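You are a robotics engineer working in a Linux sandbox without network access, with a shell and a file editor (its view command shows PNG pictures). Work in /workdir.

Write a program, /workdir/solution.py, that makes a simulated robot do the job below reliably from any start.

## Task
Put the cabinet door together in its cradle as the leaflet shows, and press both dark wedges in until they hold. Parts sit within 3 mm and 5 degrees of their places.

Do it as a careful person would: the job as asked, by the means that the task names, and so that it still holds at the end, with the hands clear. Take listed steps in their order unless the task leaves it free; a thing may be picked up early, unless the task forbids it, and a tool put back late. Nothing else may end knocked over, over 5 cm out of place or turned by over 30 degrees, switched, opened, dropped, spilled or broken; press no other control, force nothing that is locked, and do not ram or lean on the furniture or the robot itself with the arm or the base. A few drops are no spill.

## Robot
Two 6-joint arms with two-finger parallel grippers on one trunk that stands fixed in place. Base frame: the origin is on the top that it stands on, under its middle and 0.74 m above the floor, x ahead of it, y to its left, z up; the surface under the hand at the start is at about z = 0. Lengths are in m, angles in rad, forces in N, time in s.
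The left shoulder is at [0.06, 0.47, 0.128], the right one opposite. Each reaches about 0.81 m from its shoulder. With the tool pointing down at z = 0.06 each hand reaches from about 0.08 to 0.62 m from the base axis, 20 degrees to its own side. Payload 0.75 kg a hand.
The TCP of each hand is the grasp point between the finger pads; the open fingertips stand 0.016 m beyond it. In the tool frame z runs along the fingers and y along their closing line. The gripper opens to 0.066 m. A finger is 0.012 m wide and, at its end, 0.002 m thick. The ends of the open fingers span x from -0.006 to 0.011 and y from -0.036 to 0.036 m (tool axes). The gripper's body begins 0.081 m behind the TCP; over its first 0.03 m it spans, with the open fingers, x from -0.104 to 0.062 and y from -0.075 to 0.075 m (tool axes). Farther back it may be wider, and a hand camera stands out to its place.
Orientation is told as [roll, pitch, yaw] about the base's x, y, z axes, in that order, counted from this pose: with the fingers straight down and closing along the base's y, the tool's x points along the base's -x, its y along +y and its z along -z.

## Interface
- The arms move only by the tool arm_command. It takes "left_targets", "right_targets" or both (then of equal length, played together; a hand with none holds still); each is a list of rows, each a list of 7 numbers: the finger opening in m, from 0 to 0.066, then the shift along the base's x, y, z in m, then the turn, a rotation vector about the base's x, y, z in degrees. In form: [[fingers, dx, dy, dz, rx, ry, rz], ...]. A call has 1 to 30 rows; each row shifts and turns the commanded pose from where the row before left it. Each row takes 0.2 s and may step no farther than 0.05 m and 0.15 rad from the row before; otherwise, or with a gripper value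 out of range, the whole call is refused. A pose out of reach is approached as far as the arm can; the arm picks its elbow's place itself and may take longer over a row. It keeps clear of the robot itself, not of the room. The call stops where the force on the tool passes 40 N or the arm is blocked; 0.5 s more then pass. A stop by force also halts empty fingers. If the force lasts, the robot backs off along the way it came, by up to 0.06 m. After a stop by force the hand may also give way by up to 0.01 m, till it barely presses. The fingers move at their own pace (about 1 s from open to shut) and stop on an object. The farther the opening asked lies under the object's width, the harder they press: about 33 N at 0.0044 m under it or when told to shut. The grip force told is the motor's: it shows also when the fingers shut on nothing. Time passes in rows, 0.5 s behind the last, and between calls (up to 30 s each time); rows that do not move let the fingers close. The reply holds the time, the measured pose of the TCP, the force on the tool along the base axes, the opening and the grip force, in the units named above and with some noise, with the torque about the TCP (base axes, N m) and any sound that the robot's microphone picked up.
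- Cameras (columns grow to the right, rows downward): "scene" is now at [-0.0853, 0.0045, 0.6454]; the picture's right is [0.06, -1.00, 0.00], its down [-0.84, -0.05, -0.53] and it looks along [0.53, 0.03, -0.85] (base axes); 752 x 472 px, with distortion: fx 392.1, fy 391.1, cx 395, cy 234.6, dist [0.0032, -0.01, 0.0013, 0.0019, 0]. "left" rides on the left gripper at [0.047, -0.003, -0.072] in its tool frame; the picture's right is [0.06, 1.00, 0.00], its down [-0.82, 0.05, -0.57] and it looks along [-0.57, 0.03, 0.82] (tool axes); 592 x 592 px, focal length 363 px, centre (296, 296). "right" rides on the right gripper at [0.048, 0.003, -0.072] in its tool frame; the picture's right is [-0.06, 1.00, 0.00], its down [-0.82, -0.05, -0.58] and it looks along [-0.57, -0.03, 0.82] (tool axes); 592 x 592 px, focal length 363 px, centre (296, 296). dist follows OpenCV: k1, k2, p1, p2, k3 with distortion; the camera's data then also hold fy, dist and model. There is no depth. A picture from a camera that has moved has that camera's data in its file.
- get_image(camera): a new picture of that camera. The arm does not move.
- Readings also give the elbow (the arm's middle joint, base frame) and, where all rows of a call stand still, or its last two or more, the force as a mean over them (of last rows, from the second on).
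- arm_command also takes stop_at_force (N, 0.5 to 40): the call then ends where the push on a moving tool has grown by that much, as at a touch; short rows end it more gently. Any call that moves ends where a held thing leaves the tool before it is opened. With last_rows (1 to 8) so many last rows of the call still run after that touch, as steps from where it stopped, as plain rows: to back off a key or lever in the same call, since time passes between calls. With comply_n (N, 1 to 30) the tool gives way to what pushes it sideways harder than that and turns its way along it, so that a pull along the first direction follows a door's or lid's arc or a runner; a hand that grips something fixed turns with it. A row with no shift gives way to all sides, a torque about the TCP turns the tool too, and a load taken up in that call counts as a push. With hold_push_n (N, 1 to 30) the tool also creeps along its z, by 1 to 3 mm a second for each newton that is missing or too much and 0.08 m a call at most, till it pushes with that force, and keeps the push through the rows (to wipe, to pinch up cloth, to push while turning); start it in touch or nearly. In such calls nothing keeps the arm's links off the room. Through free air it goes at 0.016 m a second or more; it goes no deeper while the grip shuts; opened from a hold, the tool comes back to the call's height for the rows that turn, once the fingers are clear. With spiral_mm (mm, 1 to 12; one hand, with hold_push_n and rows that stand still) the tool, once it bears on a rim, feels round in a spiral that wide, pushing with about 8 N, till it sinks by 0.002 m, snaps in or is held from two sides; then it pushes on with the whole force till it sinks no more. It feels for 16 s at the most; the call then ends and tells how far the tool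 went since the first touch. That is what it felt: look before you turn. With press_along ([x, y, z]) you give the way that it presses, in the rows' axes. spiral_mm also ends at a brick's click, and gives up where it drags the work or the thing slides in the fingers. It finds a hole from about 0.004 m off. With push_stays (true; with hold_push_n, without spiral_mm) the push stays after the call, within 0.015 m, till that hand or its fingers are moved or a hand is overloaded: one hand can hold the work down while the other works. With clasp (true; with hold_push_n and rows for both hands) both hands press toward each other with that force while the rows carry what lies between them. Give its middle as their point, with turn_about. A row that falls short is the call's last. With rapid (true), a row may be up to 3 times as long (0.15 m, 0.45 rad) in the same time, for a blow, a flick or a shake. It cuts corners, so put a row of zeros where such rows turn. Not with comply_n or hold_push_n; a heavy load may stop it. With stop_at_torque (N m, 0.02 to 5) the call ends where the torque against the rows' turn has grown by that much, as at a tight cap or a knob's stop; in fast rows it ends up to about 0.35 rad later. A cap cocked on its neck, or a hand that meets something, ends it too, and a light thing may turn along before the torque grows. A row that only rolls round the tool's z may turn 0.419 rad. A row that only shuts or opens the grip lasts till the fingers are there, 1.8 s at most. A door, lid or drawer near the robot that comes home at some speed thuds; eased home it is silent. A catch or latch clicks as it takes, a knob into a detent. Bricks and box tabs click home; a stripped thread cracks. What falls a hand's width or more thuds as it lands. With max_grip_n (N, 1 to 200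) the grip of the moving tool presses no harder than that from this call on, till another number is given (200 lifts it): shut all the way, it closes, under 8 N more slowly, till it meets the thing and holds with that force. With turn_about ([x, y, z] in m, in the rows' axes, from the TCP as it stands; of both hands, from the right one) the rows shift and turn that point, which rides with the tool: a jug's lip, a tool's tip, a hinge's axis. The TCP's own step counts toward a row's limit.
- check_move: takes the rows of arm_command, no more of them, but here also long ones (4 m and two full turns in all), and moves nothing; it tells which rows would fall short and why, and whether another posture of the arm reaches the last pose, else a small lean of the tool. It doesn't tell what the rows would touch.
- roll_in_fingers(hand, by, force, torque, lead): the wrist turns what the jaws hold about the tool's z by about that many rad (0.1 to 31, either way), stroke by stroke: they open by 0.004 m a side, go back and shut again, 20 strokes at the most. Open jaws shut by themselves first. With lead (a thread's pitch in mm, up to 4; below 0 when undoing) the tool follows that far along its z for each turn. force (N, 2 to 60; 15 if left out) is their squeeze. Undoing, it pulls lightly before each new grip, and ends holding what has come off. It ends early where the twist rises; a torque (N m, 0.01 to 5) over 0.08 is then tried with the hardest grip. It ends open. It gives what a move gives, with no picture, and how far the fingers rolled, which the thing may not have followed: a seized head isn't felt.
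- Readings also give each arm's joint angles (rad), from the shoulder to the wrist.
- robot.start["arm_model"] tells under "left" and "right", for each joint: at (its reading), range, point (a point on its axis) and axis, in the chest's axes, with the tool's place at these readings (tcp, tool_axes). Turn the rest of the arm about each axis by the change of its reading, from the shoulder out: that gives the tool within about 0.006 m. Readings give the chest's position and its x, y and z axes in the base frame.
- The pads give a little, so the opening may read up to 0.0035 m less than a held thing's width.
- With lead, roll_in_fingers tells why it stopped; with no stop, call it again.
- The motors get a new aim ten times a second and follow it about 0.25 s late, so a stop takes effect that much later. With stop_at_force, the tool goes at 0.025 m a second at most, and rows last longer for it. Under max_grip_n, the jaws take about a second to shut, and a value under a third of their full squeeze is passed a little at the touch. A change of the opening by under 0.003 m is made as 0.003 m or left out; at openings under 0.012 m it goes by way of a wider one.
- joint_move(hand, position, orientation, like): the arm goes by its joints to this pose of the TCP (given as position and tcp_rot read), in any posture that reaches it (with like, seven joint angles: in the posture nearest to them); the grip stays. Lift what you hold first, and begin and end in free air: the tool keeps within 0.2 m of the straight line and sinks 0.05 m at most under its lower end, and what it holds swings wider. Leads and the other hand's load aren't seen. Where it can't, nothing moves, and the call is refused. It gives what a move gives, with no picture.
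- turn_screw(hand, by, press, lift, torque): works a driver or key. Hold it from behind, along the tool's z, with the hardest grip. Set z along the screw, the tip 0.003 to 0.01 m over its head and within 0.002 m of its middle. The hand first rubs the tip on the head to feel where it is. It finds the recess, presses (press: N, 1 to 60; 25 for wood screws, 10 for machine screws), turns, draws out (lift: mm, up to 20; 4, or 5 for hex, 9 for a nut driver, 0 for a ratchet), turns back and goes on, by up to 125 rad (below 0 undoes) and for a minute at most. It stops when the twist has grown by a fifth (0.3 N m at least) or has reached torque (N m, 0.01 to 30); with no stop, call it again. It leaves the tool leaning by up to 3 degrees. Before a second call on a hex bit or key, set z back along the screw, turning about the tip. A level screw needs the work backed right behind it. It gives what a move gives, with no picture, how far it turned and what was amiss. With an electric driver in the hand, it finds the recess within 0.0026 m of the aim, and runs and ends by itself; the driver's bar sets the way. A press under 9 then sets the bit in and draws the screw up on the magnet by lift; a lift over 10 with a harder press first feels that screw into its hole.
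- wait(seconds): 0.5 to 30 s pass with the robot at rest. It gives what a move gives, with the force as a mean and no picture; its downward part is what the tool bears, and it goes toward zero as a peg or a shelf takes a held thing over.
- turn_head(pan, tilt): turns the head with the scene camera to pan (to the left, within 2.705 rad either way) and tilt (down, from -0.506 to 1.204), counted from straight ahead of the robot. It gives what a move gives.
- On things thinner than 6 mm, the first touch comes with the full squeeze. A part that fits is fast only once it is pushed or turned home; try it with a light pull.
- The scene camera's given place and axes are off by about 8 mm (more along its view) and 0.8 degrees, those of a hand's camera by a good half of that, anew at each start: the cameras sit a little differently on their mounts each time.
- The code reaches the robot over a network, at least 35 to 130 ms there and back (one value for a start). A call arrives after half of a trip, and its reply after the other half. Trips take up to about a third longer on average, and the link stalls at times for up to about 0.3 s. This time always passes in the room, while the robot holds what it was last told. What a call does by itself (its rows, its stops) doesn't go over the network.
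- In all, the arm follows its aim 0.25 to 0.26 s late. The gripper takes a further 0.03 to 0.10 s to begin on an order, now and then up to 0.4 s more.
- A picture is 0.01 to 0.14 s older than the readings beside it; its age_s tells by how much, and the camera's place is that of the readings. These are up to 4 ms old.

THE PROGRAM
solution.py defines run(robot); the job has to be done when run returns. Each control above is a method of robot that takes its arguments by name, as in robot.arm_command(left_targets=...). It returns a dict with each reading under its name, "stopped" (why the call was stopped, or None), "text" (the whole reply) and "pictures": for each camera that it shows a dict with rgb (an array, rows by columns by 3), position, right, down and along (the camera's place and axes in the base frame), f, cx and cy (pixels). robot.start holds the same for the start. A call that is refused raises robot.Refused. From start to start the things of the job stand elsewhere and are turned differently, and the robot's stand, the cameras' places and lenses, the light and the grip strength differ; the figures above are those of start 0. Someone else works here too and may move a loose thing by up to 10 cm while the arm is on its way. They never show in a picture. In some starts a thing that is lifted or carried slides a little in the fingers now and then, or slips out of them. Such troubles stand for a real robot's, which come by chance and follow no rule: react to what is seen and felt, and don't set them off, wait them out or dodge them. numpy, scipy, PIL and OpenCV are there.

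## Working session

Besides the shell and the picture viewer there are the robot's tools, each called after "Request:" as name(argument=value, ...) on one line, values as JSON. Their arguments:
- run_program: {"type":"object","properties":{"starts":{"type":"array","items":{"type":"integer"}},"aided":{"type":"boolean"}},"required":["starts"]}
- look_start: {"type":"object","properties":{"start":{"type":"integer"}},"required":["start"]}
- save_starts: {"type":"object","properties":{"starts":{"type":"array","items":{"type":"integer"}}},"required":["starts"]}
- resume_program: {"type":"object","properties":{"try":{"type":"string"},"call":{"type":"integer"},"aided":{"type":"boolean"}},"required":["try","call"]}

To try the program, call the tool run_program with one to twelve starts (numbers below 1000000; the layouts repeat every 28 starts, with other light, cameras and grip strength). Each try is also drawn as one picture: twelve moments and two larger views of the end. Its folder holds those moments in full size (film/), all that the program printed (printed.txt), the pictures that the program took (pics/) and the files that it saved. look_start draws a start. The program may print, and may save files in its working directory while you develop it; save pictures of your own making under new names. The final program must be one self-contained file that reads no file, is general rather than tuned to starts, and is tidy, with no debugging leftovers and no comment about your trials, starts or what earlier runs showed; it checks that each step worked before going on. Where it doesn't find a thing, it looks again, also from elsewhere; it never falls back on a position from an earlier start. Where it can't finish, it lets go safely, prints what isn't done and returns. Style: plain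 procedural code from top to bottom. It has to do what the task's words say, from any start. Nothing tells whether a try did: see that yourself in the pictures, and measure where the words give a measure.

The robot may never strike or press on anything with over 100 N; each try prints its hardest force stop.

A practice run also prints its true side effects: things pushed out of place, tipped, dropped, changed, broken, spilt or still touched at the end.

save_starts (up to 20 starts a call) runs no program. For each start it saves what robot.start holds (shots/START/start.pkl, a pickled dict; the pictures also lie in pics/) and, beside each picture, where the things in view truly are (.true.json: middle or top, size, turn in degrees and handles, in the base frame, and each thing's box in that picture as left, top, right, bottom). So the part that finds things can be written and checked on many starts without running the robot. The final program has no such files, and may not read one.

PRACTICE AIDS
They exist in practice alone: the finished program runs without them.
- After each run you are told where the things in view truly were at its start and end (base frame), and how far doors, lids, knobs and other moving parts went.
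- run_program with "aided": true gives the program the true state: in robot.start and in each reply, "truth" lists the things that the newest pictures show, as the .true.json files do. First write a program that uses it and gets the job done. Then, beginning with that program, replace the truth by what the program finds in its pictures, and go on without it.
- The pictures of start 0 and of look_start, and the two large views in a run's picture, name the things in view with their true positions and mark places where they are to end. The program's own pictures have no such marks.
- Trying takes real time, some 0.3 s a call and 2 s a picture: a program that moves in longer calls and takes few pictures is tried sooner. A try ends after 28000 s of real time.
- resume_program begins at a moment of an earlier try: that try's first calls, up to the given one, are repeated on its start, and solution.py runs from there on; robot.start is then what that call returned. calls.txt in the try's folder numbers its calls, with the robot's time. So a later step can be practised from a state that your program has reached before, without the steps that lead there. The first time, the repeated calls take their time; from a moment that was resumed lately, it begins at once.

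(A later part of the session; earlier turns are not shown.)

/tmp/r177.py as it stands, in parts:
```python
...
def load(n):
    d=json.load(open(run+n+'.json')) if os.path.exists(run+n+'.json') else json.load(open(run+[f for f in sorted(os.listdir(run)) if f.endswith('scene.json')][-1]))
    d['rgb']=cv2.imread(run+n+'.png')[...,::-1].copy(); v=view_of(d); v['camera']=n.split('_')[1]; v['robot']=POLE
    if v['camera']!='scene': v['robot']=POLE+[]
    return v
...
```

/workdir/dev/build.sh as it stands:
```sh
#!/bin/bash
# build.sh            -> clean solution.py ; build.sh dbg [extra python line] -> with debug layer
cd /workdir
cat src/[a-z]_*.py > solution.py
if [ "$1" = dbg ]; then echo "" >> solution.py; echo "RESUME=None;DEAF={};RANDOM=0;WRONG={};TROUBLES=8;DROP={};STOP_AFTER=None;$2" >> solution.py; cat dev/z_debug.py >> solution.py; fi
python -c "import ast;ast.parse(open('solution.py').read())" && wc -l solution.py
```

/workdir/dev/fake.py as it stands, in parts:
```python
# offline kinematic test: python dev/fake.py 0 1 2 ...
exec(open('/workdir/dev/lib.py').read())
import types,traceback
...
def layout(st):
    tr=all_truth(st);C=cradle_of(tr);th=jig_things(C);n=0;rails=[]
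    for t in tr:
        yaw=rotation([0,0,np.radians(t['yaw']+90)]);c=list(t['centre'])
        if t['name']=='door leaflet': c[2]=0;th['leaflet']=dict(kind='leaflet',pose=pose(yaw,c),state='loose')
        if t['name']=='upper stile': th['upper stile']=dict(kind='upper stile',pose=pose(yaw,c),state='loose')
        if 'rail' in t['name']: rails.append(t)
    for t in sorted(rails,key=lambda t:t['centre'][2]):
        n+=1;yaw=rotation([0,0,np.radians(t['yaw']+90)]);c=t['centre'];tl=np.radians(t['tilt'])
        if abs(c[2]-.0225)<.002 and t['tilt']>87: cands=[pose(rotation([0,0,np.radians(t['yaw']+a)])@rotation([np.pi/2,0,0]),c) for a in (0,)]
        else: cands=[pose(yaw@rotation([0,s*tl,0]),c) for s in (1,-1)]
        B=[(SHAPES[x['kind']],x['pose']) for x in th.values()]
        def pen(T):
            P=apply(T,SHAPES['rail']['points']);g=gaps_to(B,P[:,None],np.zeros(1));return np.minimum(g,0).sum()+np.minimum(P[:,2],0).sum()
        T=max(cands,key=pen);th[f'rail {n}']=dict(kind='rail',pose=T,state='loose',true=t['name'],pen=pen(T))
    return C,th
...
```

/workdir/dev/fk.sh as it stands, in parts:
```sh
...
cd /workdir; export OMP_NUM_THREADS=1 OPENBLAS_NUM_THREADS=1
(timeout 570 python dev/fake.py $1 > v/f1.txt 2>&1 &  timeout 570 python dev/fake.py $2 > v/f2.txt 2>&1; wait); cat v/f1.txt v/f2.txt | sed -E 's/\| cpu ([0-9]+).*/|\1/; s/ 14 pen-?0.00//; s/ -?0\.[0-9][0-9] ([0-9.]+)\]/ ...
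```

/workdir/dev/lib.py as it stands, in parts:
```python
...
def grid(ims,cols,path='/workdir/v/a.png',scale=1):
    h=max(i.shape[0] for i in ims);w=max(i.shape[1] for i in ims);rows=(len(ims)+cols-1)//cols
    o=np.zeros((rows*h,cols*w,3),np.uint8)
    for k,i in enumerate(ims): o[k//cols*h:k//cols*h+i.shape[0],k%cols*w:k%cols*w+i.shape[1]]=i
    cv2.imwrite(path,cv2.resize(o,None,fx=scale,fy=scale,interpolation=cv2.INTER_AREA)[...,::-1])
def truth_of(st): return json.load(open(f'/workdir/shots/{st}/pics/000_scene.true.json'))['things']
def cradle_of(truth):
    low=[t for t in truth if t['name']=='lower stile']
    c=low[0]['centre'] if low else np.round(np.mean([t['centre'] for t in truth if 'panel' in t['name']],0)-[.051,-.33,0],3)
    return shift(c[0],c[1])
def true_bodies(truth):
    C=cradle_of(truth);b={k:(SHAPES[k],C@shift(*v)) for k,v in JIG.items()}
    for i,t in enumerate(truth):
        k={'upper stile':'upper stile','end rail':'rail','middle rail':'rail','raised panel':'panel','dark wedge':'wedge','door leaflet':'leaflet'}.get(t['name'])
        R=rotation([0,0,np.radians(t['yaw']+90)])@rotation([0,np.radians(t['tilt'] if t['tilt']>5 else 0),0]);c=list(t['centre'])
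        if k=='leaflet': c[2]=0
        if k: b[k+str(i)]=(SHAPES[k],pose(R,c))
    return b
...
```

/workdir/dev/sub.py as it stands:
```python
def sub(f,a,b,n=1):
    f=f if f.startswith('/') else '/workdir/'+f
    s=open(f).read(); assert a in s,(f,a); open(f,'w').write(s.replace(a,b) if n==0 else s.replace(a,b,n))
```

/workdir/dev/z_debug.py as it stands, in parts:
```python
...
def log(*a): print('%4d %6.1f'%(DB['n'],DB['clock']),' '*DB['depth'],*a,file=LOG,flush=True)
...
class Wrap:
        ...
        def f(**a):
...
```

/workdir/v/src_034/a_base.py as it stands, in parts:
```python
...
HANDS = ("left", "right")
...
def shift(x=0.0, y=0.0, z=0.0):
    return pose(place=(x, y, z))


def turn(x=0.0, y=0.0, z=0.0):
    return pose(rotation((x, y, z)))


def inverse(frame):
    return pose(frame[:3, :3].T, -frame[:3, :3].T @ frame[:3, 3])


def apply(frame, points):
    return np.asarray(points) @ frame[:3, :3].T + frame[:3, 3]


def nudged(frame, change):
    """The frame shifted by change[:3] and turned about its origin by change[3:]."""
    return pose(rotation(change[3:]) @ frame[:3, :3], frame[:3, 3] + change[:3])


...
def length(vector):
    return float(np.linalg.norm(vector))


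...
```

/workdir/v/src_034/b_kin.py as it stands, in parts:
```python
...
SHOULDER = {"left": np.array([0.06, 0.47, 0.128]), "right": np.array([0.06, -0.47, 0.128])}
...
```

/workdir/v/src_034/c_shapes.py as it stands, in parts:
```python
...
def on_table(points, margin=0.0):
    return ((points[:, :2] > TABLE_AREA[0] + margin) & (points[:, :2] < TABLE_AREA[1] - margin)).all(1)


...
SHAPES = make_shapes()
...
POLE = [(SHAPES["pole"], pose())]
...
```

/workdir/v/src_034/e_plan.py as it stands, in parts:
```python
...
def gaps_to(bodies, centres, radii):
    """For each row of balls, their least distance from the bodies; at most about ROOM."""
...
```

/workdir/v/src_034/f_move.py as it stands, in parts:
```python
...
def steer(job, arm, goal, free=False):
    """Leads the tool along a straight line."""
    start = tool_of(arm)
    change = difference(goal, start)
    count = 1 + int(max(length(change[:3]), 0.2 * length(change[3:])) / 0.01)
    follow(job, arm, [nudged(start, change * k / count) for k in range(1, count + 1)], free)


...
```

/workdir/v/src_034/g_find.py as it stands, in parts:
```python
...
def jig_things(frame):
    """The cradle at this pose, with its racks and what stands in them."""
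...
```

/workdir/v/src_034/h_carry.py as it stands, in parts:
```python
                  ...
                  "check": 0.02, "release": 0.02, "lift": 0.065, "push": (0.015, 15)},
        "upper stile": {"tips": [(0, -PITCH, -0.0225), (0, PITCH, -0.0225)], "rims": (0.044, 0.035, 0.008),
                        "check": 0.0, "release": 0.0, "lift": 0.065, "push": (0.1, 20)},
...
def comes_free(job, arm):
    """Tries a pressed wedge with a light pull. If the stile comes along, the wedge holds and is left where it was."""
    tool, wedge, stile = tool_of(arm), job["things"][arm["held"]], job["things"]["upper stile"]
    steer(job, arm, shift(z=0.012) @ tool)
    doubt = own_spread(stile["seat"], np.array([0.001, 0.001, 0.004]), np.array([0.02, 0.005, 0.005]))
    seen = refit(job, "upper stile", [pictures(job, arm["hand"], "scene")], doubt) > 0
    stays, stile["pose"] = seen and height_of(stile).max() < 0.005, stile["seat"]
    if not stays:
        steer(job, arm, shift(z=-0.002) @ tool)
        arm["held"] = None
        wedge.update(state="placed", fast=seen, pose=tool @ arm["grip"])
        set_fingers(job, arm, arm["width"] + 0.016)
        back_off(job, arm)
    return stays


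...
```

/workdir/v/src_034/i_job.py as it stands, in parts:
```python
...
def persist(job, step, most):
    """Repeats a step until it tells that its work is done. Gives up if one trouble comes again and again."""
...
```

```bash
cd /workdir; cat dev/stat.py | head -40; export OMP_NUM_THREADS=1; python3 - <<'E'
import pickle,glob,numpy as np
for r in sorted(glob.glob('/workdir/runs/034_*/log.pkl')):
    L=pickle.load(open(r,'rb')); f=[]
    for n,k,a,rep,aims in L['calls']:
        for h in ('left','right'):
            F=np.linalg.norm(rep[h+'_contact_force'])
            if F>14: f.append('%d%s:%.0f'%(n,h[0],F))
    th=[str(n) for n,k,a,rep,aims in L['calls'] if rep.get('heard') and 'snap' not in str(rep['heard'])]
    print(r.split('/')[-2],' '.join(f),'| heard',' '.join(th))
E
```

```text
import glob,sys,collections,re
D=collections.defaultdict(list)
for f in sorted(sum([glob.glob(f'/workdir/runs/{r}_start*/log.txt') for r in sys.argv[1:]],[])):
    cur=None
    for l in open(f):
        w=l.split()
        if len(w)<3: continue
        if w[2]=='put': cur=[w[3],f.split('/')[3],w[0],0];D[w[3]].append(cur)
        if w[2]=='wiggle' and cur: cur[3]+=1
for k,x in D.items():
    print(k,sorted(collections.Counter(c[3] for c in x).items()),[(c[1][1:3]+c[1][9:],c[2],c[3]) for c in x if c[3]>=7])
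034_start178 804l:15 805l:19 806l:23 807l:25 808l:25 835l:20 836l:25 837l:24 838l:26 962r:22 963r:24 964r:26 965r:25 | heard 
034_start179 787l:14 788l:18 789l:23 790l:26 791l:27 876r:18 877r:23 878r:25 879r:26 905r:20 906r:23 907r:25 908r:25 | heard 
034_start180 709r:19 710r:24 711r:26 712r:26 811l:17 812l:23 813l:27 814l:26 | heard 
034_start181 767l:14 768l:19 769l:23 770l:27 771l:26 858r:14 859r:19 860r:24 861r:28 862r:28 | heard 
034_start182 706r:16 707r:21 708r:23 709r:27 710r:27 798l:15 799l:19 800l:24 801l:27 802l:27 | heard 
034_start183 729l:17 730l:22 731l:23 732l:24 818r:15 819r:18 820r:22 821r:27 822r:28 | heard 
034_start184 758l:20 759l:24 760l:26 761l:26 842r:15 843r:18 844r:23 845r:25 846r:26 | heard 
034_start185 874r:14 875r:19 876r:24 877r:25 878r:25 965l:15 966l:18 967l:23 968l:24 969l:24 | heard 131 357
034_start186 780l:15 781l:20 782l:24 783l:24 784l:25 869r:21 870r:25 871r:27 872r:28 | heard 
034_start187 509l:17 509r:16 510l:18 510r:17 988r:15 989r:19 990r:21 991r:25 992r:26 993r:14 1074l:19 1075l:25 1076l:25 1077l:27 | heard 412 450
034_start188 770l:17 771l:21 772l:24 773l:24 856r:15 857r:19 858r:23 859r:24 860r:26 | heard 
034_start189 729l:20 730l:21 731l:24 732l:25 830r:19 831r:22 832r:24 833r:26 | heard 
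```

```bash
cd /workdir; export OMP_NUM_THREADS=1 OPENBLAS_NUM_THREADS=1; python3 - <<'E'
exec(open('/workdir/dev/sub.py').read())
sub('src/h_carry.py','steer(job, arm, shift(z=0.012) @ tool)','steer(job, arm, shift(z=0.016) @ tool)')
exec(open('/workdir/dev/lib.py').read())
im=np.full((1000,1300,3),255,np.uint8)
def px(p): return np.c_[650-p[:,1]*1000,850-p[:,0]*1000].astype(np.int32)
for st in range(28):
    t=truth_of(st); b=true_bodies(t); C=cradle_of(t)
    row=[]
    for k,(sh,T) in b.items():
        col=(255,0,0) if k.startswith('rail') and 'rack' not in k else (0,150,0) if 'upper' in k else (0,0,255) if 'leaflet' in k else (200,200,200) if k=='cradle' else None
        if col: cv2.polylines(im,[cv2.convexHull(px(apply(T,np.vstack(sh['solids']))))],True,col,1)
    print(st,C[:2,3],[(x['name'][:3],np.round(np.array(x['centre'])[:2]-C[:2,3],2).tolist(),round(x['yaw'])) for x in t if x['name'] in('upper stile','door leaflet')])
cv2.polylines(im,[px(np.array([[-.12,-.57],[.74,-.57],[.74,.59],[-.12,.59]]))],True,(0,0,0),1)
for h in HANDS: cv2.circle(im,tuple(px(SHOULDER[h][None])[0].tolist()),112,(0,0,0),1)
grid([im],1)
E
cat dev/fake.py
```

```text
0 [0.315 0.03 ] [('upp', [0.16, 0.11], -100), ('doo', [0.33, 0.03], -90)]
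1 [0.315 0.03 ] [('upp', [0.17, -0.11], 104), ('doo', [0.36, -0.01], -85)]
2 [0.315 0.03 ] [('upp', [-0.12, -0.05], 69), ('doo', [0.35, -0.05], -85)]
3 [ 0.265 -0.02 ] [('upp', [-0.11, 0.03], 104), ('doo', [0.36, -0.01], -89)]
4 [ 0.315 -0.02 ] [('upp', [-0.14, 0.1], 84), ('doo', [0.34, -0.02], -88)]
5 [0.315 0.03 ] [('upp', [0.17, -0.15], 99), ('doo', [0.36, 0.03], -97)]
6 [ 0.265 -0.02 ] [('upp', [-0.1, 0.0], -86), ('doo', [0.38, -0.02], -90)]
7 [ 0.215 -0.02 ] [('upp', [-0.13, 0.03], -85), ('doo', [0.31, -0.13], -73)]
8 [0.215 0.03 ] [('upp', [0.16, -0.13], -103), ('doo', [0.37, 0.01], -90)]
9 [0.315 0.03 ] [('upp', [-0.14, 0.05], -117), ('doo', [0.25, -0.14], -87)]
10 [0.215 0.03 ] [('upp', [-0.08, 0.08], -95), ('doo', [0.37, 0.0], -90)]
11 [0.315 0.03 ] [('upp', [-0.14, -0.03], 103), ('doo', [0.37, 0.01], -90)]
12 [ 0.315 -0.02 ] [('upp', [-0.08, -0.02], -90)]
13 [0.315 0.03 ] [('upp', [-0.18, 0.04], -76), ('doo', [0.36, 0.14], -83)]
14 [ 0.315 -0.07 ] [('upp', [-0.11, -0.04], -79), ('doo', [0.3, -0.11], -73)]
15 [0.315 0.03 ] [('upp', [-0.16, 0.07], -93), ('doo', [0.28, -0.13], -77)]
16 [0.315 0.03 ] [('upp', [-0.12, -0.03], 99), ('doo', [0.33, -0.08], -92)]
17 [ 0.315 -0.07 ] [('upp', [-0.07, 0.0], -91), ('doo', [0.33, -0.07], -77)]
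18 [0.315 0.03 ] [('upp', [-0.21, 0.02], -95)]
19 [ 0.315 -0.02 ] [('upp', [-0.08, 0.05], -92)]
20 [0.265 0.03 ] [('upp', [-0.07, 0.0], -90), ('doo', [0.36, -0.09], -86)]
21 [0.315 0.03 ] [('upp', [-0.14, 0.03], 80), ('doo', [0.33, 0.13], -93)]
22 [ 0.315 -0.071] [('upp', [0.16, -0.04], 117), ('doo', [0.37, 0.0], -90)]
23 [0.215 0.03 ] [('upp', [0.16, 0.04], -107), ('doo', [0.37, -0.03], -89)]
24 [ 0.265 -0.07 ] [('upp', [0.15, -0.04], 109)]
25 [0.315 0.03 ] [('upp', [-0.17, 0.08], 107), ('doo', [0.29, -0.1], -98)]
26 [0.315 0.03 ] [('upp', [-0.12, -0.06], -93), ('doo', [0.29, 0.06], -82)]
27 [0.315 0.03 ] [('upp', [-0.12, 0.02], -101), ('doo', [0.36, 0.06], -91)]
# offline kinematic test: python dev/fake.py 0 1 2 ...
exec(open('/workdir/dev/lib.py').read())
import types,traceback
def all_truth(st):
    out={}
    for s in (st,st+28):
        for f in glob.glob(f'/workdir/shots/{s}/pics/*.true.json'):
            for t in json.load(open(f))['things']: out[t['name'],tuple(np.round(t['centre'],2))]=t
    o=[]
    for t in out.values():
        if not any(u['name']==t['name'] and length(np.subtract(u['centre'],t['centre']))<.01 for u in o): o.append(t)
    return o
def layout(st):
    tr=all_truth(st);C=cradle_of(tr);th=jig_things(C);n=0;rails=[]
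    for t in tr:
        yaw=rotation([0,0,np.radians(t['yaw']+90)]);c=list(t['centre'])
        if t['name']=='door leaflet': c[2]=0;th['leaflet']=dict(kind='leaflet',pose=pose(yaw,c),state='loose')
        if t['name']=='upper stile': th['upper stile']=dict(kind='upper stile',pose=pose(yaw,c),state='loose')
        if 'rail' in t['name']: rails.append(t)
    for t in sorted(rails,key=lambda t:t['centre'][2]):
        n+=1;yaw=rotation([0,0,np.radians(t['yaw']+90)]);c=t['centre'];tl=np.radians(t['tilt'])
        if abs(c[2]-.0225)<.002 and t['tilt']>87: cands=[pose(rotation([0,0,np.radians(t['yaw']+a)])@rotation([np.pi/2,0,0]),c) for a in (0,)]
        else: cands=[pose(yaw@rotation([0,s*tl,0]),c) for s in (1,-1)]
        B=[(SHAPES[x['kind']],x['pose']) for x in th.values()]
        def pen(T):
            P=apply(T,SHAPES['rail']['points']);g=gaps_to(B,P[:,None],np.zeros(1));return np.minimum(g,0).sum()+np.minimum(P[:,2],0).sum()
        T=max(cands,key=pen);th[f'rail {n}']=dict(kind='rail',pose=T,state='loose',true=t['name'],pen=pen(T))
    return C,th
class Fake:
    class Refused(Exception): pass
    def __init__(s,st):
        s.start=pickle.load(open(f'/workdir/shots/{st}/start.pkl','rb'));s.n=0;s.t=0;s.next_width=0
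        s.q={h:np.delete(s.start[h+'_joint angles'],2) for h in HANDS};s.w={h:.066 for h in HANDS}
    def reply(s):
        s.n+=1;r={'stopped':None}
        for h in HANDS: r.update({h+'_joint angles':np.insert(s.q[h],2,0),h+'_position':tool_pose(h,s.q[h],NO_ERRORS)[:3,3],h+'_width':s.w[h],h+'_contact_force':[0,0,0]})
        return r
    def wait(s,seconds): s.t+=seconds;return s.reply()
    def joint_move(s,hand,position,orientation,like): s.q[hand]=np.delete(like,2);s.t+=2;return s.reply()
    def arm_command(s,**k):
        (h,rows),=k.items();h=h.split('_')[0];T=tool_pose(h,s.q[h],NO_ERRORS);s.t+=.5+.2*len(rows)
        for r in rows:
            T=nudged(T,np.r_[r[1:4],np.radians(r[4:])]);s.w[h]=r[0] if r[0]>0 else s.next_width
        q=postures(h,T[None],NO_ERRORS)[int(s.q[h][4]<0),0]
        if np.isfinite(q).all(): s.q[h]=q
        else: print('  fake: unreachable row')
        return s.reply()
FRICTION=FRICTION*0+1e-9
def sag(arm,j): return np.zeros(6)
NP=[0]
def snap(job,camera):
    NP[0]+=1
    return {**job['scene lens'],'pose':job['scene'][0] if camera=='scene' else camera_model(job['arms'][camera],job['arms'][camera]['joints'])[0],'robot':[],'camera':camera}
def refit(job,name,views,doubt):
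    t=job['things'][name]
    if t['state']=='placed': t['pose']=t['seat']@shift(z=.001)
    return 1
def check_loose(job):
    for t in job['things'].values():
        if t['state']=='lost': t['state']='loose'
    for a in job['arms'].values(): park(job,a)
def groove_contrast(job,name,view,pts):
  side=np.sign(pts.mean((0,1)).sum())
  if name=='upper stile': return .5*(side<0)
  return .5 if job['things'][name]['true']=='middle rail' or side==job['things'][name].setdefault('side',job['rng'].choice([1,-1])) else 0
def fit_body(views,shape,others,start,doubt,rng):
    FB[0]+=1;ok=(FB[0]-1)%8<2
    if FB[0]%8==1: OUT.append('o%s'%np.abs(unit(views[0]['pose'][:3,3]-start[:3,3])@start[:3,:2]).round(1))
    return {'pose':start,'support':.5+.4*ok,'worth':.5}
FB=[0]
def press(job,arm,p,f): job['pressed'].update(fast=job['pressed']['kind']=='wedge',pose=job['pressed']['seat'])
_drag=drag
def drag(job,n):
    job['robot'].next_width=0;b=job['things'][n]['pose'][:3,3];_drag(job,n);OUT.append('{drag %s}'%(job['things'][n]['pose'][:3,3]-b).round(2))
def desc(g): return 'cl%s ap%s pin%s'%('xyz'[np.abs(g[:3,1]).argmax()],np.round(g[:3,2],1),np.round(apply(g,PINCH)*1000).astype(int))
_close=close_on
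def close_on(job,name,plan):
    job['robot'].next_width=plan['width']-.0005
    OUT.append('%s%s'%(plan['arm']['hand'][0].upper(),'(%.1f)'%plan['cost'] if 'cost' in plan else '>'))
    if VERB: print('   grasp',name,plan['arm']['hand'],desc(plan['grasp']),'toolz',(job['things'][name]['pose']@plan['grasp'])[:3,2].round(2),'open %.3f'%plan['arm']['opening'])
    _close(job,name,plan)
_put=put
def put(job,arm,plan):
    OUT.append('[%s %.2f %.1f]'%(job['things'][arm['held']]['kind'][:3],(inverse(job['jig'])@plan['seat'])[1,3],plan['cost']))
    if VERB: print('   put toolz',tool_pose(arm['hand'],plan['joints'][1],NO_ERRORS)[:3,2].round(2),plan['joints'][1].round(2))
    _put(job,arm,plan)
_ho=hand_over
def hand_over(job,g,p):
    OUT.append('<%.0f'%(1000*hands_apart(p['grasp'][None],p['width'],inverse(g['grip']),g['width'])[0]));_ho(job,g,p)
_lf=lowest_free
def lowest_free(job,a):
    r=_lf(job,a)
    if r>0: OUT.append('v%.0f'%(r*1000))
    return r
_sd=set_down
def set_down(job,arm):
    n=arm['held'];_sd(job,arm);OUT.append('{down %s %s}'%(n,job['things'][n]['pose'][:3,3].round(2)))
_watch=watch
def watch(job,arm,name,frame,points,*keep):
    v=_watch(job,arm,name,frame,points,*keep);points=apply(frame,points)
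    if not v: OUT.append('NOVIEW')
    elif VERB: print('   watch from',(v[0]['pose'][:3,3]-points.mean(0)).round(2))
    return v
_push=push_home
def push_home(job,name):
    job['robot'].next_width=0;job['things'][name]['pushed']=1;_push(job,name)
VERB='-v' in sys.argv;TROUBLES=1
_travel=travel
def travel(job,arm,goal):
    try: _travel(job,arm,goal)
    except RuntimeError:
        B=obstacles_for(job,arm);N=[k for k,t in job['things'].items() if k!=arm['held']]+['o']*6
        for q in (arm['joints'],goal):
            g=[room_for(arm,q,[b],arm['width'],load_of(job,arm))[0] for b in B];print('   route',q.round(2),'%.1f'%(min(g)*1000),N[np.argmin(g)],'self %.1f'%(1000*room_for(arm,q,[],arm['width'],load_of(job,arm))[0]),[f.name for f in traceback.extract_stack()][-4:-1])
        raise
if __name__=='__main__':
  for st in [int(a) for a in sys.argv[1:] if a[0]!='-']:
    OUT=[];t0=time.time();NP[0]=0
    R=Fake(st);job=begin(R);job['jig'],job['things']=layout(st);job['scene']=(view_of(R.start['pictures']['scene'])['pose'],None)
    try:
        for a in job['arms'].values():
            swing(job,a,a['joints']-[0,.3,0,0,0,0])
        for a in job['arms'].values(): park(job,a)
        job['floor']=0
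        LOOSE={k:0 for k in job['things'] if k[:4] in('leaf','uppe') or k in('rail 1','rail 2','rail 3')}
        for t in job['things'].values(): t.update(tries=0,misses=0,moves=0,pushes=0,puts=0,fast=False,tumbled=False)
        ALL=globals().setdefault('ALL',STEPS);STEPS=[[n for n in s if n in job['things']] for s in ALL]
        if not persist(job,build_door,26): OUT.append('FAIL')
    except RuntimeError as e: OUT.append('FAIL %s'%e)
    print(st,job['jig'][:2,3],len(job['things']),'pen%.2f'%min(t.get('pen',0) for t in job['things'].values()),' '.join(OUT),'| cpu %.0f calls %d pics %d t %.0f'%(time.time()-t0,R.n,NP[0],R.t),flush=True)
```

View /workdir/v/a.png

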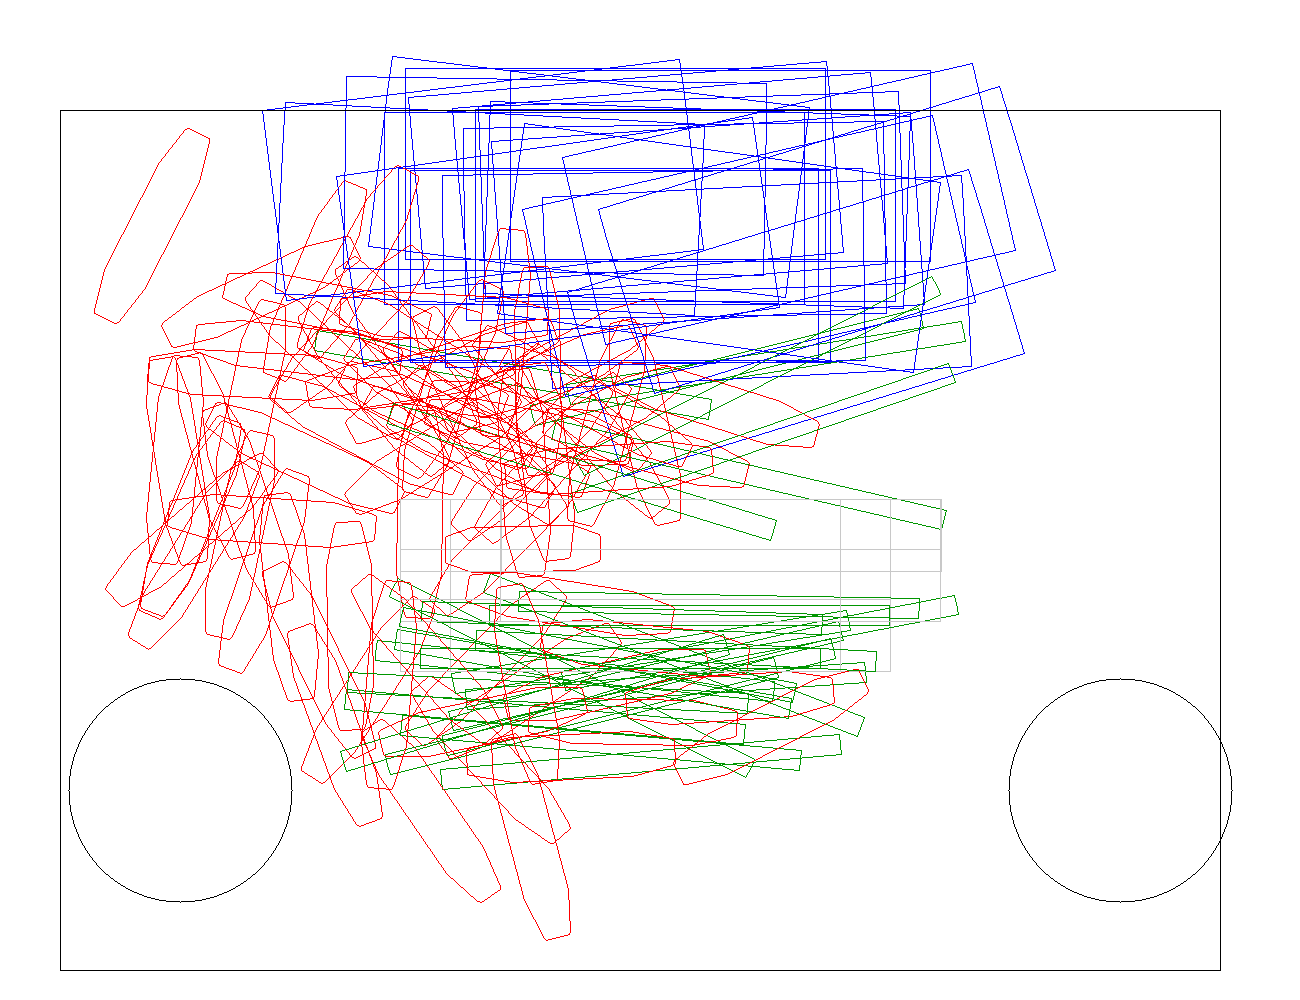

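```bash
cd /workdir; python3 - <<'E'
exec(open('/workdir/dev/sub.py').read())
sub('dev/fake.py','class Fake:','''_layout=layout;POOL=[]
def layout(st):
    if st<1000: return _layout(st)
    if not POOL: POOL.extend(_layout(s) for s in range(28))
    r=np.random.default_rng(st);C=shift(r.choice([.215,.265,.315,.315]),r.choice([.03,.03,-.02,-.07]));th=jig_things(C)
    def free(kind,T,m):
        P=apply(T,SHAPES[kind]['points']);B=[(SHAPES[x['kind']],x['pose']) for x in th.values()]+POLE+[(SHAPES['arm base'],shift(*SHOULDER[h][:2])) for h in HANDS]
        return gaps_to(B,P[:,None],np.zeros(1)).min()>m and (kind=='leaflet' or on_table(P,.01).all())
    for name in ('upper stile','leaflet'):
        while True:
            C2,t2=POOL[r.integers(28)]
            if name not in t2: continue
            T=C@inverse(C2)@nudged(t2[name]['pose'],r.normal(size=6)*[.02,.03,0,0,0,.1])
            if free(name,T,.015) and T[0,3]<.7: break
        th[name]=dict(kind=name,pose=T,state='loose')
    for n,true in enumerate(r.permutation(['end rail','end rail','middle rail'])):
        while True:
            t2=POOL[r.integers(28)][1];k='rail %d'%r.integers(1,4)
            if k not in t2: continue
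            p=t2[k]['pose'][:2,3]+r.normal(size=2)*.05;edge=r.random()<.15
            T=shift(*p,.0225 if edge else .01)@turn(z=r.uniform(-np.pi,np.pi))@(turn(x=np.pi/2) if edge else turn(y=np.pi/2))
            if free('rail',T,.002) and .25<length(p-SHOULDER['left'][:2])<.6: break
        th[f'rail {n+1}']=dict(kind='rail',pose=T,state='loose',true=true)
    return C,th
class Fake:''')
sub('dev/fake.py',"shots/{st}/start.pkl","shots/{st%28}/start.pkl")
sub('dev/fake.py',"persist(job,build_door,26)","persist(job,build_door,40)")
E
export OMP_NUM_THREADS=1 OPENBLAS_NUM_THREADS=1
(python dev/fake.py $(seq 1000 1029) > v/f1.txt 2>&1 &  python dev/fake.py $(seq 1030 1059) > v/f2.txt 2>&1; wait); cat v/f1.txt v/f2.txt | sed -E 's/\| cpu ([0-9]+).*/|\1/; s/ 14 pen-?0.00//; s/ -?0\.[0-9][0-9] ([0-9.]+)\]/ \1]/g' | grep -E "FAIL|Trouble|drag|route|Error|NOVIEW" | cut -c1-330
```

```text
Still running in the background as job /tmp/bash_jobs.1000/8ea82a6d1ab4 (pid 13482).
```

```bash
cd /workdir; cat /tmp/bash_jobs.1000/8ea82a6d1ab4/stdout /tmp/bash_jobs.1000/8ea82a6d1ab4/stderr; cat v/f1.txt v/f2.txt | grep -c cpu;  cat v/f1.txt v/f2.txt | grep -c "down"
```

```text
60
4
```

```bash
cd /workdir; dev/build.sh dbg "TROUBLES=16"; du -sh runs; df -h . | tail -1
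```

```text
2748 solution.py
14G	runs
/dev/vda        252G   16G   66G  19% /
```

Request:
run_program(starts=[190,191,192,193,194,195,196,197,198,199,200,201])

```text
start 190: the program ran to its end; ended at 946 s after 845 calls; force stops 0; side effects: none; picture: runs/035_start190/film.png
truly, at the start (base frame, m): upper stile middle [0.474, -0.108, 0.023], turned 117.0 degrees; end rail middle [0.125, 0.315, 0.01], turned 110.0 degrees; middle rail middle [0.533, 0.206, 0.01], turned -3.0 degrees; end rail middle [0.301, 0.127, 0.073], turned -179.0 degrees; raised panel middle [0.334, -0.4, 0.074], turned -90.0 degrees; raised panel middle [0.398, -0.4, 0.074], turned -90.0 degrees; dark wedge middle [0.25, -0.358, 0.028], turned -90.0 degrees; dark wedge middle [0.25, -0.402, 0.028], turned -90.0 degrees; lower stile middle [0.315, -0.071, 0.035], turned -90.0 degrees; door leaflet middle [0.684, -0.07, 0.133], turned -90.0 degrees
truly, at the end (base frame, m): upper stile middle [0.315, -0.07, 0.2], turned 90.0 degrees; end rail middle [0.315, -0.22, 0.117], turned 90.0 degrees; middle rail middle [0.315, -0.07, 0.117], turned -90.0 degrees; end rail middle [0.315, 0.08, 0.117], turned -90.0 degrees; raised panel middle [0.315, -0.145, 0.116], turned -90.0 degrees; raised panel middle [0.315, 0.004, 0.116], turned -90.0 degrees; dark wedge middle [0.315, -0.239, 0.216], turned 90.0 degrees; dark wedge middle [0.315, 0.099, 0.216], turned 91.0 degrees
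Trouble: the rail is not where it was.
The door is together and both wedges hold.
calls 839 clock 946 real 1527 cpu 148

start 191: the program ran to its end; ended at 1179 s after 997 calls; force stops 0; side effects: none; picture: runs/035_start191/film.png
truly, at the start (base frame, m): upper stile middle [0.378, 0.068, 0.023], turned -107.0 degrees; end rail middle [0.013, 0.119, 0.01], turned 105.0 degrees; middle rail middle [0.392, 0.345, 0.01], turned -25.0 degrees; end rail middle [0.128, 0.167, 0.017], turned 12.0 degrees; raised panel middle [0.234, -0.3, 0.074], turned -90.0 degrees; raised panel middle [0.298, -0.3, 0.074], turned -90.0 degrees; dark wedge middle [0.15, -0.258, 0.028], turned -90.0 degrees; dark wedge middle [0.15, -0.302, 0.028], turned -90.0 degrees; lower stile middle [0.215, 0.03, 0.035], turned -90.0 degrees; door leaflet middle [0.582, -0.004, 0.133], turned -89.0 degrees
truly, at the end (base frame, m): upper stile middle [0.215, 0.03, 0.2], turned 90.0 degrees; end rail middle [0.215, -0.12, 0.117], turned 90.0 degrees; middle rail middle [0.215, 0.03, 0.117], turned 90.0 degrees; end rail middle [0.215, 0.18, 0.117], turned -90.0 degrees; raised panel middle [0.215, -0.046, 0.116], turned -90.0 degrees; raised panel middle [0.215, 0.105, 0.116], turned -90.0 degrees; dark wedge middle [0.215, 0.199, 0.216], turned 91.0 degrees; dark wedge middle [0.215, -0.139, 0.216], turned -91.0 degrees
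Trouble: the rail is not where it was.
Trouble: the rail slipped out of the hand.
Trouble: the wedge slipped out of the hand.
Trouble: a move was stopped: stopped in row 1 (right hand): the held thing left the tool; the commanded pose is now the measured one.
Trouble: the wedge slipped out of the hand.
The door is together and both wedges hold.
calls 992 clock 1179 real 1766 cpu 209

start 192: the program ran to its end; ended at 1024 s after 930 calls; force stops 0; side effects: none; picture: runs/035_start192/film.png
truly, at the start (base frame, m): upper stile middle [0.412, -0.113, 0.023], turned 109.0 degrees; end rail middle [0.329, 0.378, 0.01], turned 176.0 degrees; middle rail middle [0.123, -0.121, 0.01], turned -153.0 degrees; end rail middle [0.166, 0.123, 0.034], turned 100.0 degrees; raised panel middle [0.284, -0.4, 0.074], turned -90.0 degrees; raised panel middle [0.348, -0.4, 0.074], turned -90.0 degrees; dark wedge middle [0.2, -0.358, 0.028], turned -90.0 degrees; dark wedge middle [0.2, -0.402, 0.028], turned -90.0 degrees; lower stile middle [0.265, -0.07, 0.035], turned -90.0 degrees
truly, at the end (base frame, m): upper stile middle [0.265, -0.07, 0.2], turned -90.0 degrees; end rail middle [0.265, 0.08, 0.117], turned -90.0 degrees; middle rail middle [0.265, -0.07, 0.117], turned -90.0 degrees; end rail middle [0.265, -0.22, 0.117], turned 90.0 degrees; raised panel middle [0.264, -0.144, 0.116], turned 90.0 degrees; raised panel middle [0.265, 0.005, 0.116], turned -90.0 degrees; dark wedge middle [0.265, -0.239, 0.216], turned 89.0 degrees; dark wedge middle [0.265, 0.099, 0.216], turned 90.0 degrees
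Trouble: the rail is not where it was.
Trouble: a move was stopped: stopped in row 8 (right hand): the held thing left the tool; the commanded pose is now the measured one.
Trouble: the rail slipped out of the hand.
The door is together and both wedges hold.
calls 917 clock 1024 real 1587 cpu 156

start 193: the program ran to its end; ended at 936 s after 871 calls; force stops 0; side effects: none; picture: runs/035_start193/film.png
truly, at the start (base frame, m): upper stile middle [0.147, 0.115, 0.023], turned 107.0 degrees; end rail middle [0.521, 0.3, 0.01], turned 47.0 degrees; middle rail middle [0.444, 0.054, 0.01], turned 151.0 degrees; end rail middle [0.39, 0.475, 0.01], turned -96.0 degrees; raised panel middle [0.334, -0.3, 0.074], turned -90.0 degrees; raised panel middle [0.398, -0.3, 0.074], turned -90.0 degrees; dark wedge middle [0.25, -0.258, 0.028], turned -90.0 degrees; dark wedge middle [0.25, -0.302, 0.028], turned -90.0 degrees; lower stile middle [0.315, 0.03, 0.035], turned -90.0 degrees; door leaflet middle [0.602, -0.07, 0.133], turned -98.0 degrees
truly, at the end (base frame, m): upper stile middle [0.315, 0.03, 0.2], turned -90.0 degrees; end rail middle [0.315, 0.18, 0.117], turned -90.0 degrees; middle rail middle [0.315, 0.03, 0.117], turned 90.0 degrees; end rail middle [0.315, -0.12, 0.117], turned 90.0 degrees; raised panel middle [0.315, -0.045, 0.116], turned -90.0 degrees; raised panel middle [0.314, 0.106, 0.116], turned -90.0 degrees; dark wedge middle [0.314, 0.199, 0.216], turned -90.0 degrees; dark wedge middle [0.315, -0.139, 0.216], turned -90.0 degrees
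Trouble: the rail is not where it was.
The door is together and both wedges hold.
calls 858 clock 936 real 1482 cpu 139

start 194: the program ran to its end; ended at 1015 s after 909 calls; force stops 0; side effects: none; picture: runs/035_start194/film.png
truly, at the start (base frame, m): upper stile middle [0.199, -0.026, 0.023], turned -93.0 degrees; end rail middle [0.191, 0.223, 0.026], turned 131.0 degrees; middle rail middle [0.165, 0.261, 0.01], turned 85.0 degrees; end rail middle [0.429, 0.121, 0.01], turned 164.0 degrees; raised panel middle [0.334, -0.3, 0.074], turned -90.0 degrees; raised panel middle [0.398, -0.3, 0.074], turned -90.0 degrees; dark wedge middle [0.25, -0.258, 0.028], turned -90.0 degrees; dark wedge middle [0.25, -0.302, 0.028], turned -90.0 degrees; lower stile middle [0.315, 0.03, 0.035], turned -90.0 degrees; door leaflet middle [0.608, 0.092, 0.133], turned -82.0 degrees
truly, at the end (base frame, m): upper stile middle [0.315, 0.031, 0.2], turned -90.0 degrees; end rail middle [0.315, -0.12, 0.117], turned 90.0 degrees; middle rail middle [0.315, 0.03, 0.117], turned 90.0 degrees; end rail middle [0.315, 0.18, 0.117], turned -90.0 degrees; raised panel middle [0.315, -0.045, 0.116], turned -90.0 degrees; raised panel middle [0.315, 0.106, 0.116], turned -90.0 degrees; dark wedge middle [0.315, 0.2, 0.216], turned 89.0 degrees; dark wedge middle [0.316, -0.138, 0.216], turned 90.0 degrees
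The door is together and both wedges hold.
calls 901 clock 1015 real 1567 cpu 141

start 195: the program ran to its end; ended at 1097 s after 944 calls; force stops 0; side effects: none; picture: runs/035_start195/film.png
truly, at the start (base frame, m): upper stile middle [0.195, 0.052, 0.023], turned -101.0 degrees; end rail middle [0.388, 0.106, 0.038], turned 97.0 degrees; middle rail middle [0.382, 0.041, 0.01], turned 4.0 degrees; end rail middle [0.486, 0.194, 0.01], turned 19.0 degrees; raised panel middle [0.334, -0.3, 0.074], turned -90.0 degrees; raised panel middle [0.398, -0.3, 0.074], turned -90.0 degrees; dark wedge middle [0.25, -0.258, 0.028], turned -90.0 degrees; dark wedge middle [0.25, -0.302, 0.028], turned -90.0 degrees; lower stile middle [0.315, 0.03, 0.035], turned -90.0 degrees; door leaflet middle [0.674, 0.095, 0.133], turned -91.0 degrees
truly, at the end (base frame, m): upper stile middle [0.315, 0.029, 0.2], turned 90.0 degrees; end rail middle [0.315, 0.18, 0.117], turned -90.0 degrees; middle rail middle [0.315, 0.03, 0.117], turned -90.0 degrees; end rail middle [0.315, -0.12, 0.117], turned 90.0 degrees; raised panel middle [0.315, -0.046, 0.116], turned -90.0 degrees; raised panel middle [0.315, 0.104, 0.116], turned -90.0 degrees; dark wedge middle [0.316, -0.14, 0.216], turned -90.0 degrees; dark wedge middle [0.315, 0.198, 0.216], turned -90.0 degrees
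Trouble: the rail slipped out of the hand.
Trouble: a move was stopped: stopped (right hand): the held thing left the tool; the commanded pose is now the measured one.
Trouble: the wedge slipped out of the hand.
The door is together and both wedges hold.
calls 935 clock 1097 real 1693 cpu 173

start 196: the program ran to its end; ended at 1343 s after 1187 calls; force stops 0; side effects: none; picture: runs/035_start196/film.png
truly, at the start (base frame, m): upper stile middle [0.475, 0.137, 0.023], turned -100.0 degrees; end rail middle [0.448, 0.209, 0.043], turned 74.0 degrees; middle rail middle [0.187, 0.164, 0.01], turned 46.0 degrees; end rail middle [0.315, 0.41, 0.01], turned 78.0 degrees; raised panel middle [0.334, -0.3, 0.074], turned -90.0 degrees; raised panel middle [0.398, -0.3, 0.074], turned -90.0 degrees; dark wedge middle [0.25, -0.258, 0.028], turned -90.0 degrees; dark wedge middle [0.25, -0.302, 0.028], turned -90.0 degrees; lower stile middle [0.315, 0.03, 0.035], turned -90.0 degrees; door leaflet middle [0.642, 0.056, 0.133], turned -90.0 degrees
truly, at the end (base frame, m): upper stile middle [0.315, 0.03, 0.2], turned -90.0 degrees; end rail middle [0.315, -0.12, 0.117], turned 90.0 degrees; middle rail middle [0.315, 0.03, 0.117], turned 90.0 degrees; end rail middle [0.315, 0.18, 0.117], turned -90.0 degrees; raised panel middle [0.315, -0.045, 0.116], turned -90.0 degrees; raised panel middle [0.315, 0.106, 0.116], turned 90.0 degrees; dark wedge middle [0.315, 0.199, 0.216], turned 90.0 degrees; dark wedge middle [0.098, -0.249, 0.005], turned 54.0 degrees
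Trouble: the rail has shifted.
Trouble: the rail is not where it was.
Trouble: the upper stile slipped out of the hand.
Trouble: the wedge slipped out of the hand.
Trouble: the wedge is not where it was.
Trouble: the wedge is not where it was.
Trouble: the wedge is not where it was.
Trouble: the wedge is not where it was.
Trouble: the wedge is not where it was.
Trouble: the wedge is not where it was.
Trouble: the wedge is not where it was.
Not done: wedge 2.
calls 1182 clock 1343 real 1995 cpu 218

start 197: the program ran to its end; ended at 1051 s after 976 calls; force stops 0; side effects: none; picture: runs/035_start197/film.png
truly, at the start (base frame, m): upper stile middle [0.483, -0.077, 0.023], turned 104.0 degrees; end rail middle [0.159, 0.121, 0.01], turned 34.0 degrees; middle rail middle [0.33, 0.458, 0.01], turned 66.0 degrees; end rail middle [0.477, 0.244, 0.01], turned 161.0 degrees; raised panel middle [0.334, -0.3, 0.074], turned -90.0 degrees; raised panel middle [0.398, -0.3, 0.074], turned -90.0 degrees; dark wedge middle [0.25, -0.258, 0.028], turned -90.0 degrees; dark wedge middle [0.25, -0.302, 0.028], turned -90.0 degrees; lower stile middle [0.315, 0.03, 0.035], turned -90.0 degrees; door leaflet middle [0.675, 0.024, 0.133], turned -85.0 degrees
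truly, at the end (base frame, m): upper stile middle [0.315, 0.03, 0.2], turned 90.0 degrees; end rail middle [0.315, 0.18, 0.117], turned -90.0 degrees; middle rail middle [0.315, 0.03, 0.117], turned 90.0 degrees; end rail middle [0.315, -0.12, 0.117], turned 90.0 degrees; raised panel middle [0.315, -0.045, 0.116], turned -90.0 degrees; raised panel middle [0.315, 0.106, 0.116], turned -90.0 degrees; dark wedge middle [0.315, 0.199, 0.216], turned 90.0 degrees; dark wedge middle [0.315, -0.139, 0.216], turned 89.0 degrees
The door is together and both wedges hold.
calls 973 clock 1051 real 1669 cpu 150

start 198: the program ran to its end; ended at 1074 s after 989 calls; force stops 0; side effects: none; picture: runs/035_start198/film.png
truly, at the start (base frame, m): upper stile middle [0.195, -0.024, 0.023], turned 69.0 degrees; end rail middle [0.4, 0.162, 0.01], turned 160.0 degrees; middle rail middle [0.472, 0.24, 0.01], turned 9.0 degrees; end rail middle [0.16, 0.282, 0.01], turned 57.0 degrees; raised panel middle [0.334, -0.3, 0.074], turned -90.0 degrees; raised panel middle [0.398, -0.3, 0.074], turned -90.0 degrees; dark wedge middle [0.25, -0.258, 0.028], turned -90.0 degrees; dark wedge middle [0.25, -0.302, 0.028], turned -90.0 degrees; lower stile middle [0.315, 0.03, 0.035], turned -90.0 degrees; door leaflet middle [0.664, -0.02, 0.133], turned -85.0 degrees
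truly, at the end (base frame, m): upper stile middle [0.315, 0.03, 0.2], turned -90.0 degrees; end rail middle [0.315, -0.12, 0.117], turned 90.0 degrees; middle rail middle [0.315, 0.03, 0.117], turned 90.0 degrees; end rail middle [0.315, 0.18, 0.117], turned -90.0 degrees; raised panel middle [0.315, -0.046, 0.116], turned -90.0 degrees; raised panel middle [0.315, 0.104, 0.116], turned -90.0 degrees; dark wedge middle [0.315, 0.199, 0.216], turned 90.0 degrees; dark wedge middle [0.315, -0.139, 0.216], turned 90.0 degrees
Trouble: the rail is not where it was.
The door is together and both wedges hold.
calls 984 clock 1074 real 1692 cpu 152

start 199: the program ran to its end; ended at 901 s after 820 calls; force stops 0; side effects: none; picture: runs/035_start199/film.png
truly, at the start (base frame, m): upper stile middle [0.153, 0.011, 0.023], turned 104.0 degrees; end rail middle [0.428, 0.005, 0.01], turned 103.0 degrees; middle rail middle [0.317, 0.14, 0.032], turned -134.0 degrees; end rail middle [0.392, 0.118, 0.01], turned 46.0 degrees; raised panel middle [0.284, -0.35, 0.074], turned -90.0 degrees; raised panel middle [0.348, -0.35, 0.074], turned -90.0 degrees; dark wedge middle [0.2, -0.308, 0.028], turned -90.0 degrees; dark wedge middle [0.2, -0.352, 0.028], turned -90.0 degrees; lower stile middle [0.265, -0.02, 0.035], turned -90.0 degrees; door leaflet middle [0.629, -0.025, 0.133], turned -89.0 degrees
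truly, at the end (base frame, m): upper stile middle [0.265, -0.02, 0.2], turned 90.0 degrees; end rail middle [0.265, 0.13, 0.117], turned -90.0 degrees; middle rail middle [0.265, -0.02, 0.117], turned 90.0 degrees; end rail middle [0.265, -0.17, 0.117], turned 90.0 degrees; raised panel middle [0.265, -0.096, 0.116], turned -90.0 degrees; raised panel middle [0.265, 0.055, 0.116], turned 90.0 degrees; dark wedge middle [0.265, -0.189, 0.216], turned 90.0 degrees; dark wedge middle [0.265, 0.149, 0.216], turned 91.0 degrees
The door is together and both wedges hold.
calls 808 clock 901 real 1423 cpu 125

start 200: the program ran to its end; ended at 984 s after 822 calls; force stops 0; side effects: none; picture: runs/035_start200/film.png
truly, at the start (base frame, m): upper stile middle [0.179, 0.075, 0.023], turned 84.0 degrees; end rail middle [0.451, 0.088, 0.01], turned 142.0 degrees; middle rail middle [0.439, 0.183, 0.01], turned 137.0 degrees; end rail middle [0.418, 0.121, 0.03], turned -11.0 degrees; raised panel middle [0.334, -0.35, 0.074], turned -90.0 degrees; raised panel middle [0.398, -0.35, 0.074], turned -90.0 degrees; dark wedge middle [0.25, -0.308, 0.028], turned -90.0 degrees; dark wedge middle [0.25, -0.352, 0.028], turned -90.0 degrees; lower stile middle [0.315, -0.02, 0.035], turned -90.0 degrees; door leaflet middle [0.655, -0.042, 0.133], turned -88.0 degrees
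truly, at the end (base frame, m): upper stile middle [0.315, -0.02, 0.2], turned 90.0 degrees; end rail middle [0.315, 0.129, 0.117], turned -90.0 degrees; middle rail middle [0.315, -0.021, 0.117], turned 90.0 degrees; end rail middle [0.315, -0.17, 0.117], turned 90.0 degrees; raised panel middle [0.315, -0.096, 0.116], turned -90.0 degrees; raised panel middle [0.315, 0.055, 0.116], turned -90.0 degrees; dark wedge middle [0.315, -0.19, 0.216], turned -88.0 degrees; dark wedge middle [0.315, 0.149, 0.216], turned 90.0 degrees
The door is together and both wedges hold.
calls 812 clock 984 real 1548 cpu 155

start 201: the program ran to its end; ended at 970 s after 893 calls; force stops 0; side effects: none; picture: runs/035_start201/film.png
truly, at the start (base frame, m): upper stile middle [0.487, -0.116, 0.023], turned 99.0 degrees; end rail middle [0.503, 0.244, 0.01], turned -54.0 degrees; middle rail middle [0.462, 0.276, 0.01], turned -50.0 degrees; end rail middle [0.493, 0.083, 0.01], turned -152.0 degrees; raised panel middle [0.334, -0.3, 0.074], turned -90.0 degrees; raised panel middle [0.398, -0.3, 0.074], turned -90.0 degrees; dark wedge middle [0.25, -0.258, 0.028], turned -90.0 degrees; dark wedge middle [0.25, -0.302, 0.028], turned -90.0 degrees; lower stile middle [0.315, 0.03, 0.035], turned -90.0 degrees; door leaflet middle [0.673, 0.06, 0.133], turned -97.0 degrees
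truly, at the end (base frame, m): upper stile middle [0.315, 0.03, 0.2], turned 90.0 degrees; end rail middle [0.315, 0.18, 0.117], turned -90.0 degrees; middle rail middle [0.315, 0.03, 0.117], turned -90.0 degrees; end rail middle [0.315, -0.12, 0.117], turned 90.0 degrees; raised panel middle [0.315, -0.045, 0.116], turned -90.0 degrees; raised panel middle [0.315, 0.104, 0.116], turned -90.0 degrees; dark wedge middle [0.315, 0.199, 0.216], turned 90.0 degrees; dark wedge middle [0.315, -0.139, 0.216], turned 90.0 degrees
The door is together and both wedges hold.
calls 887 clock 970 real 1529 cpu 148
```

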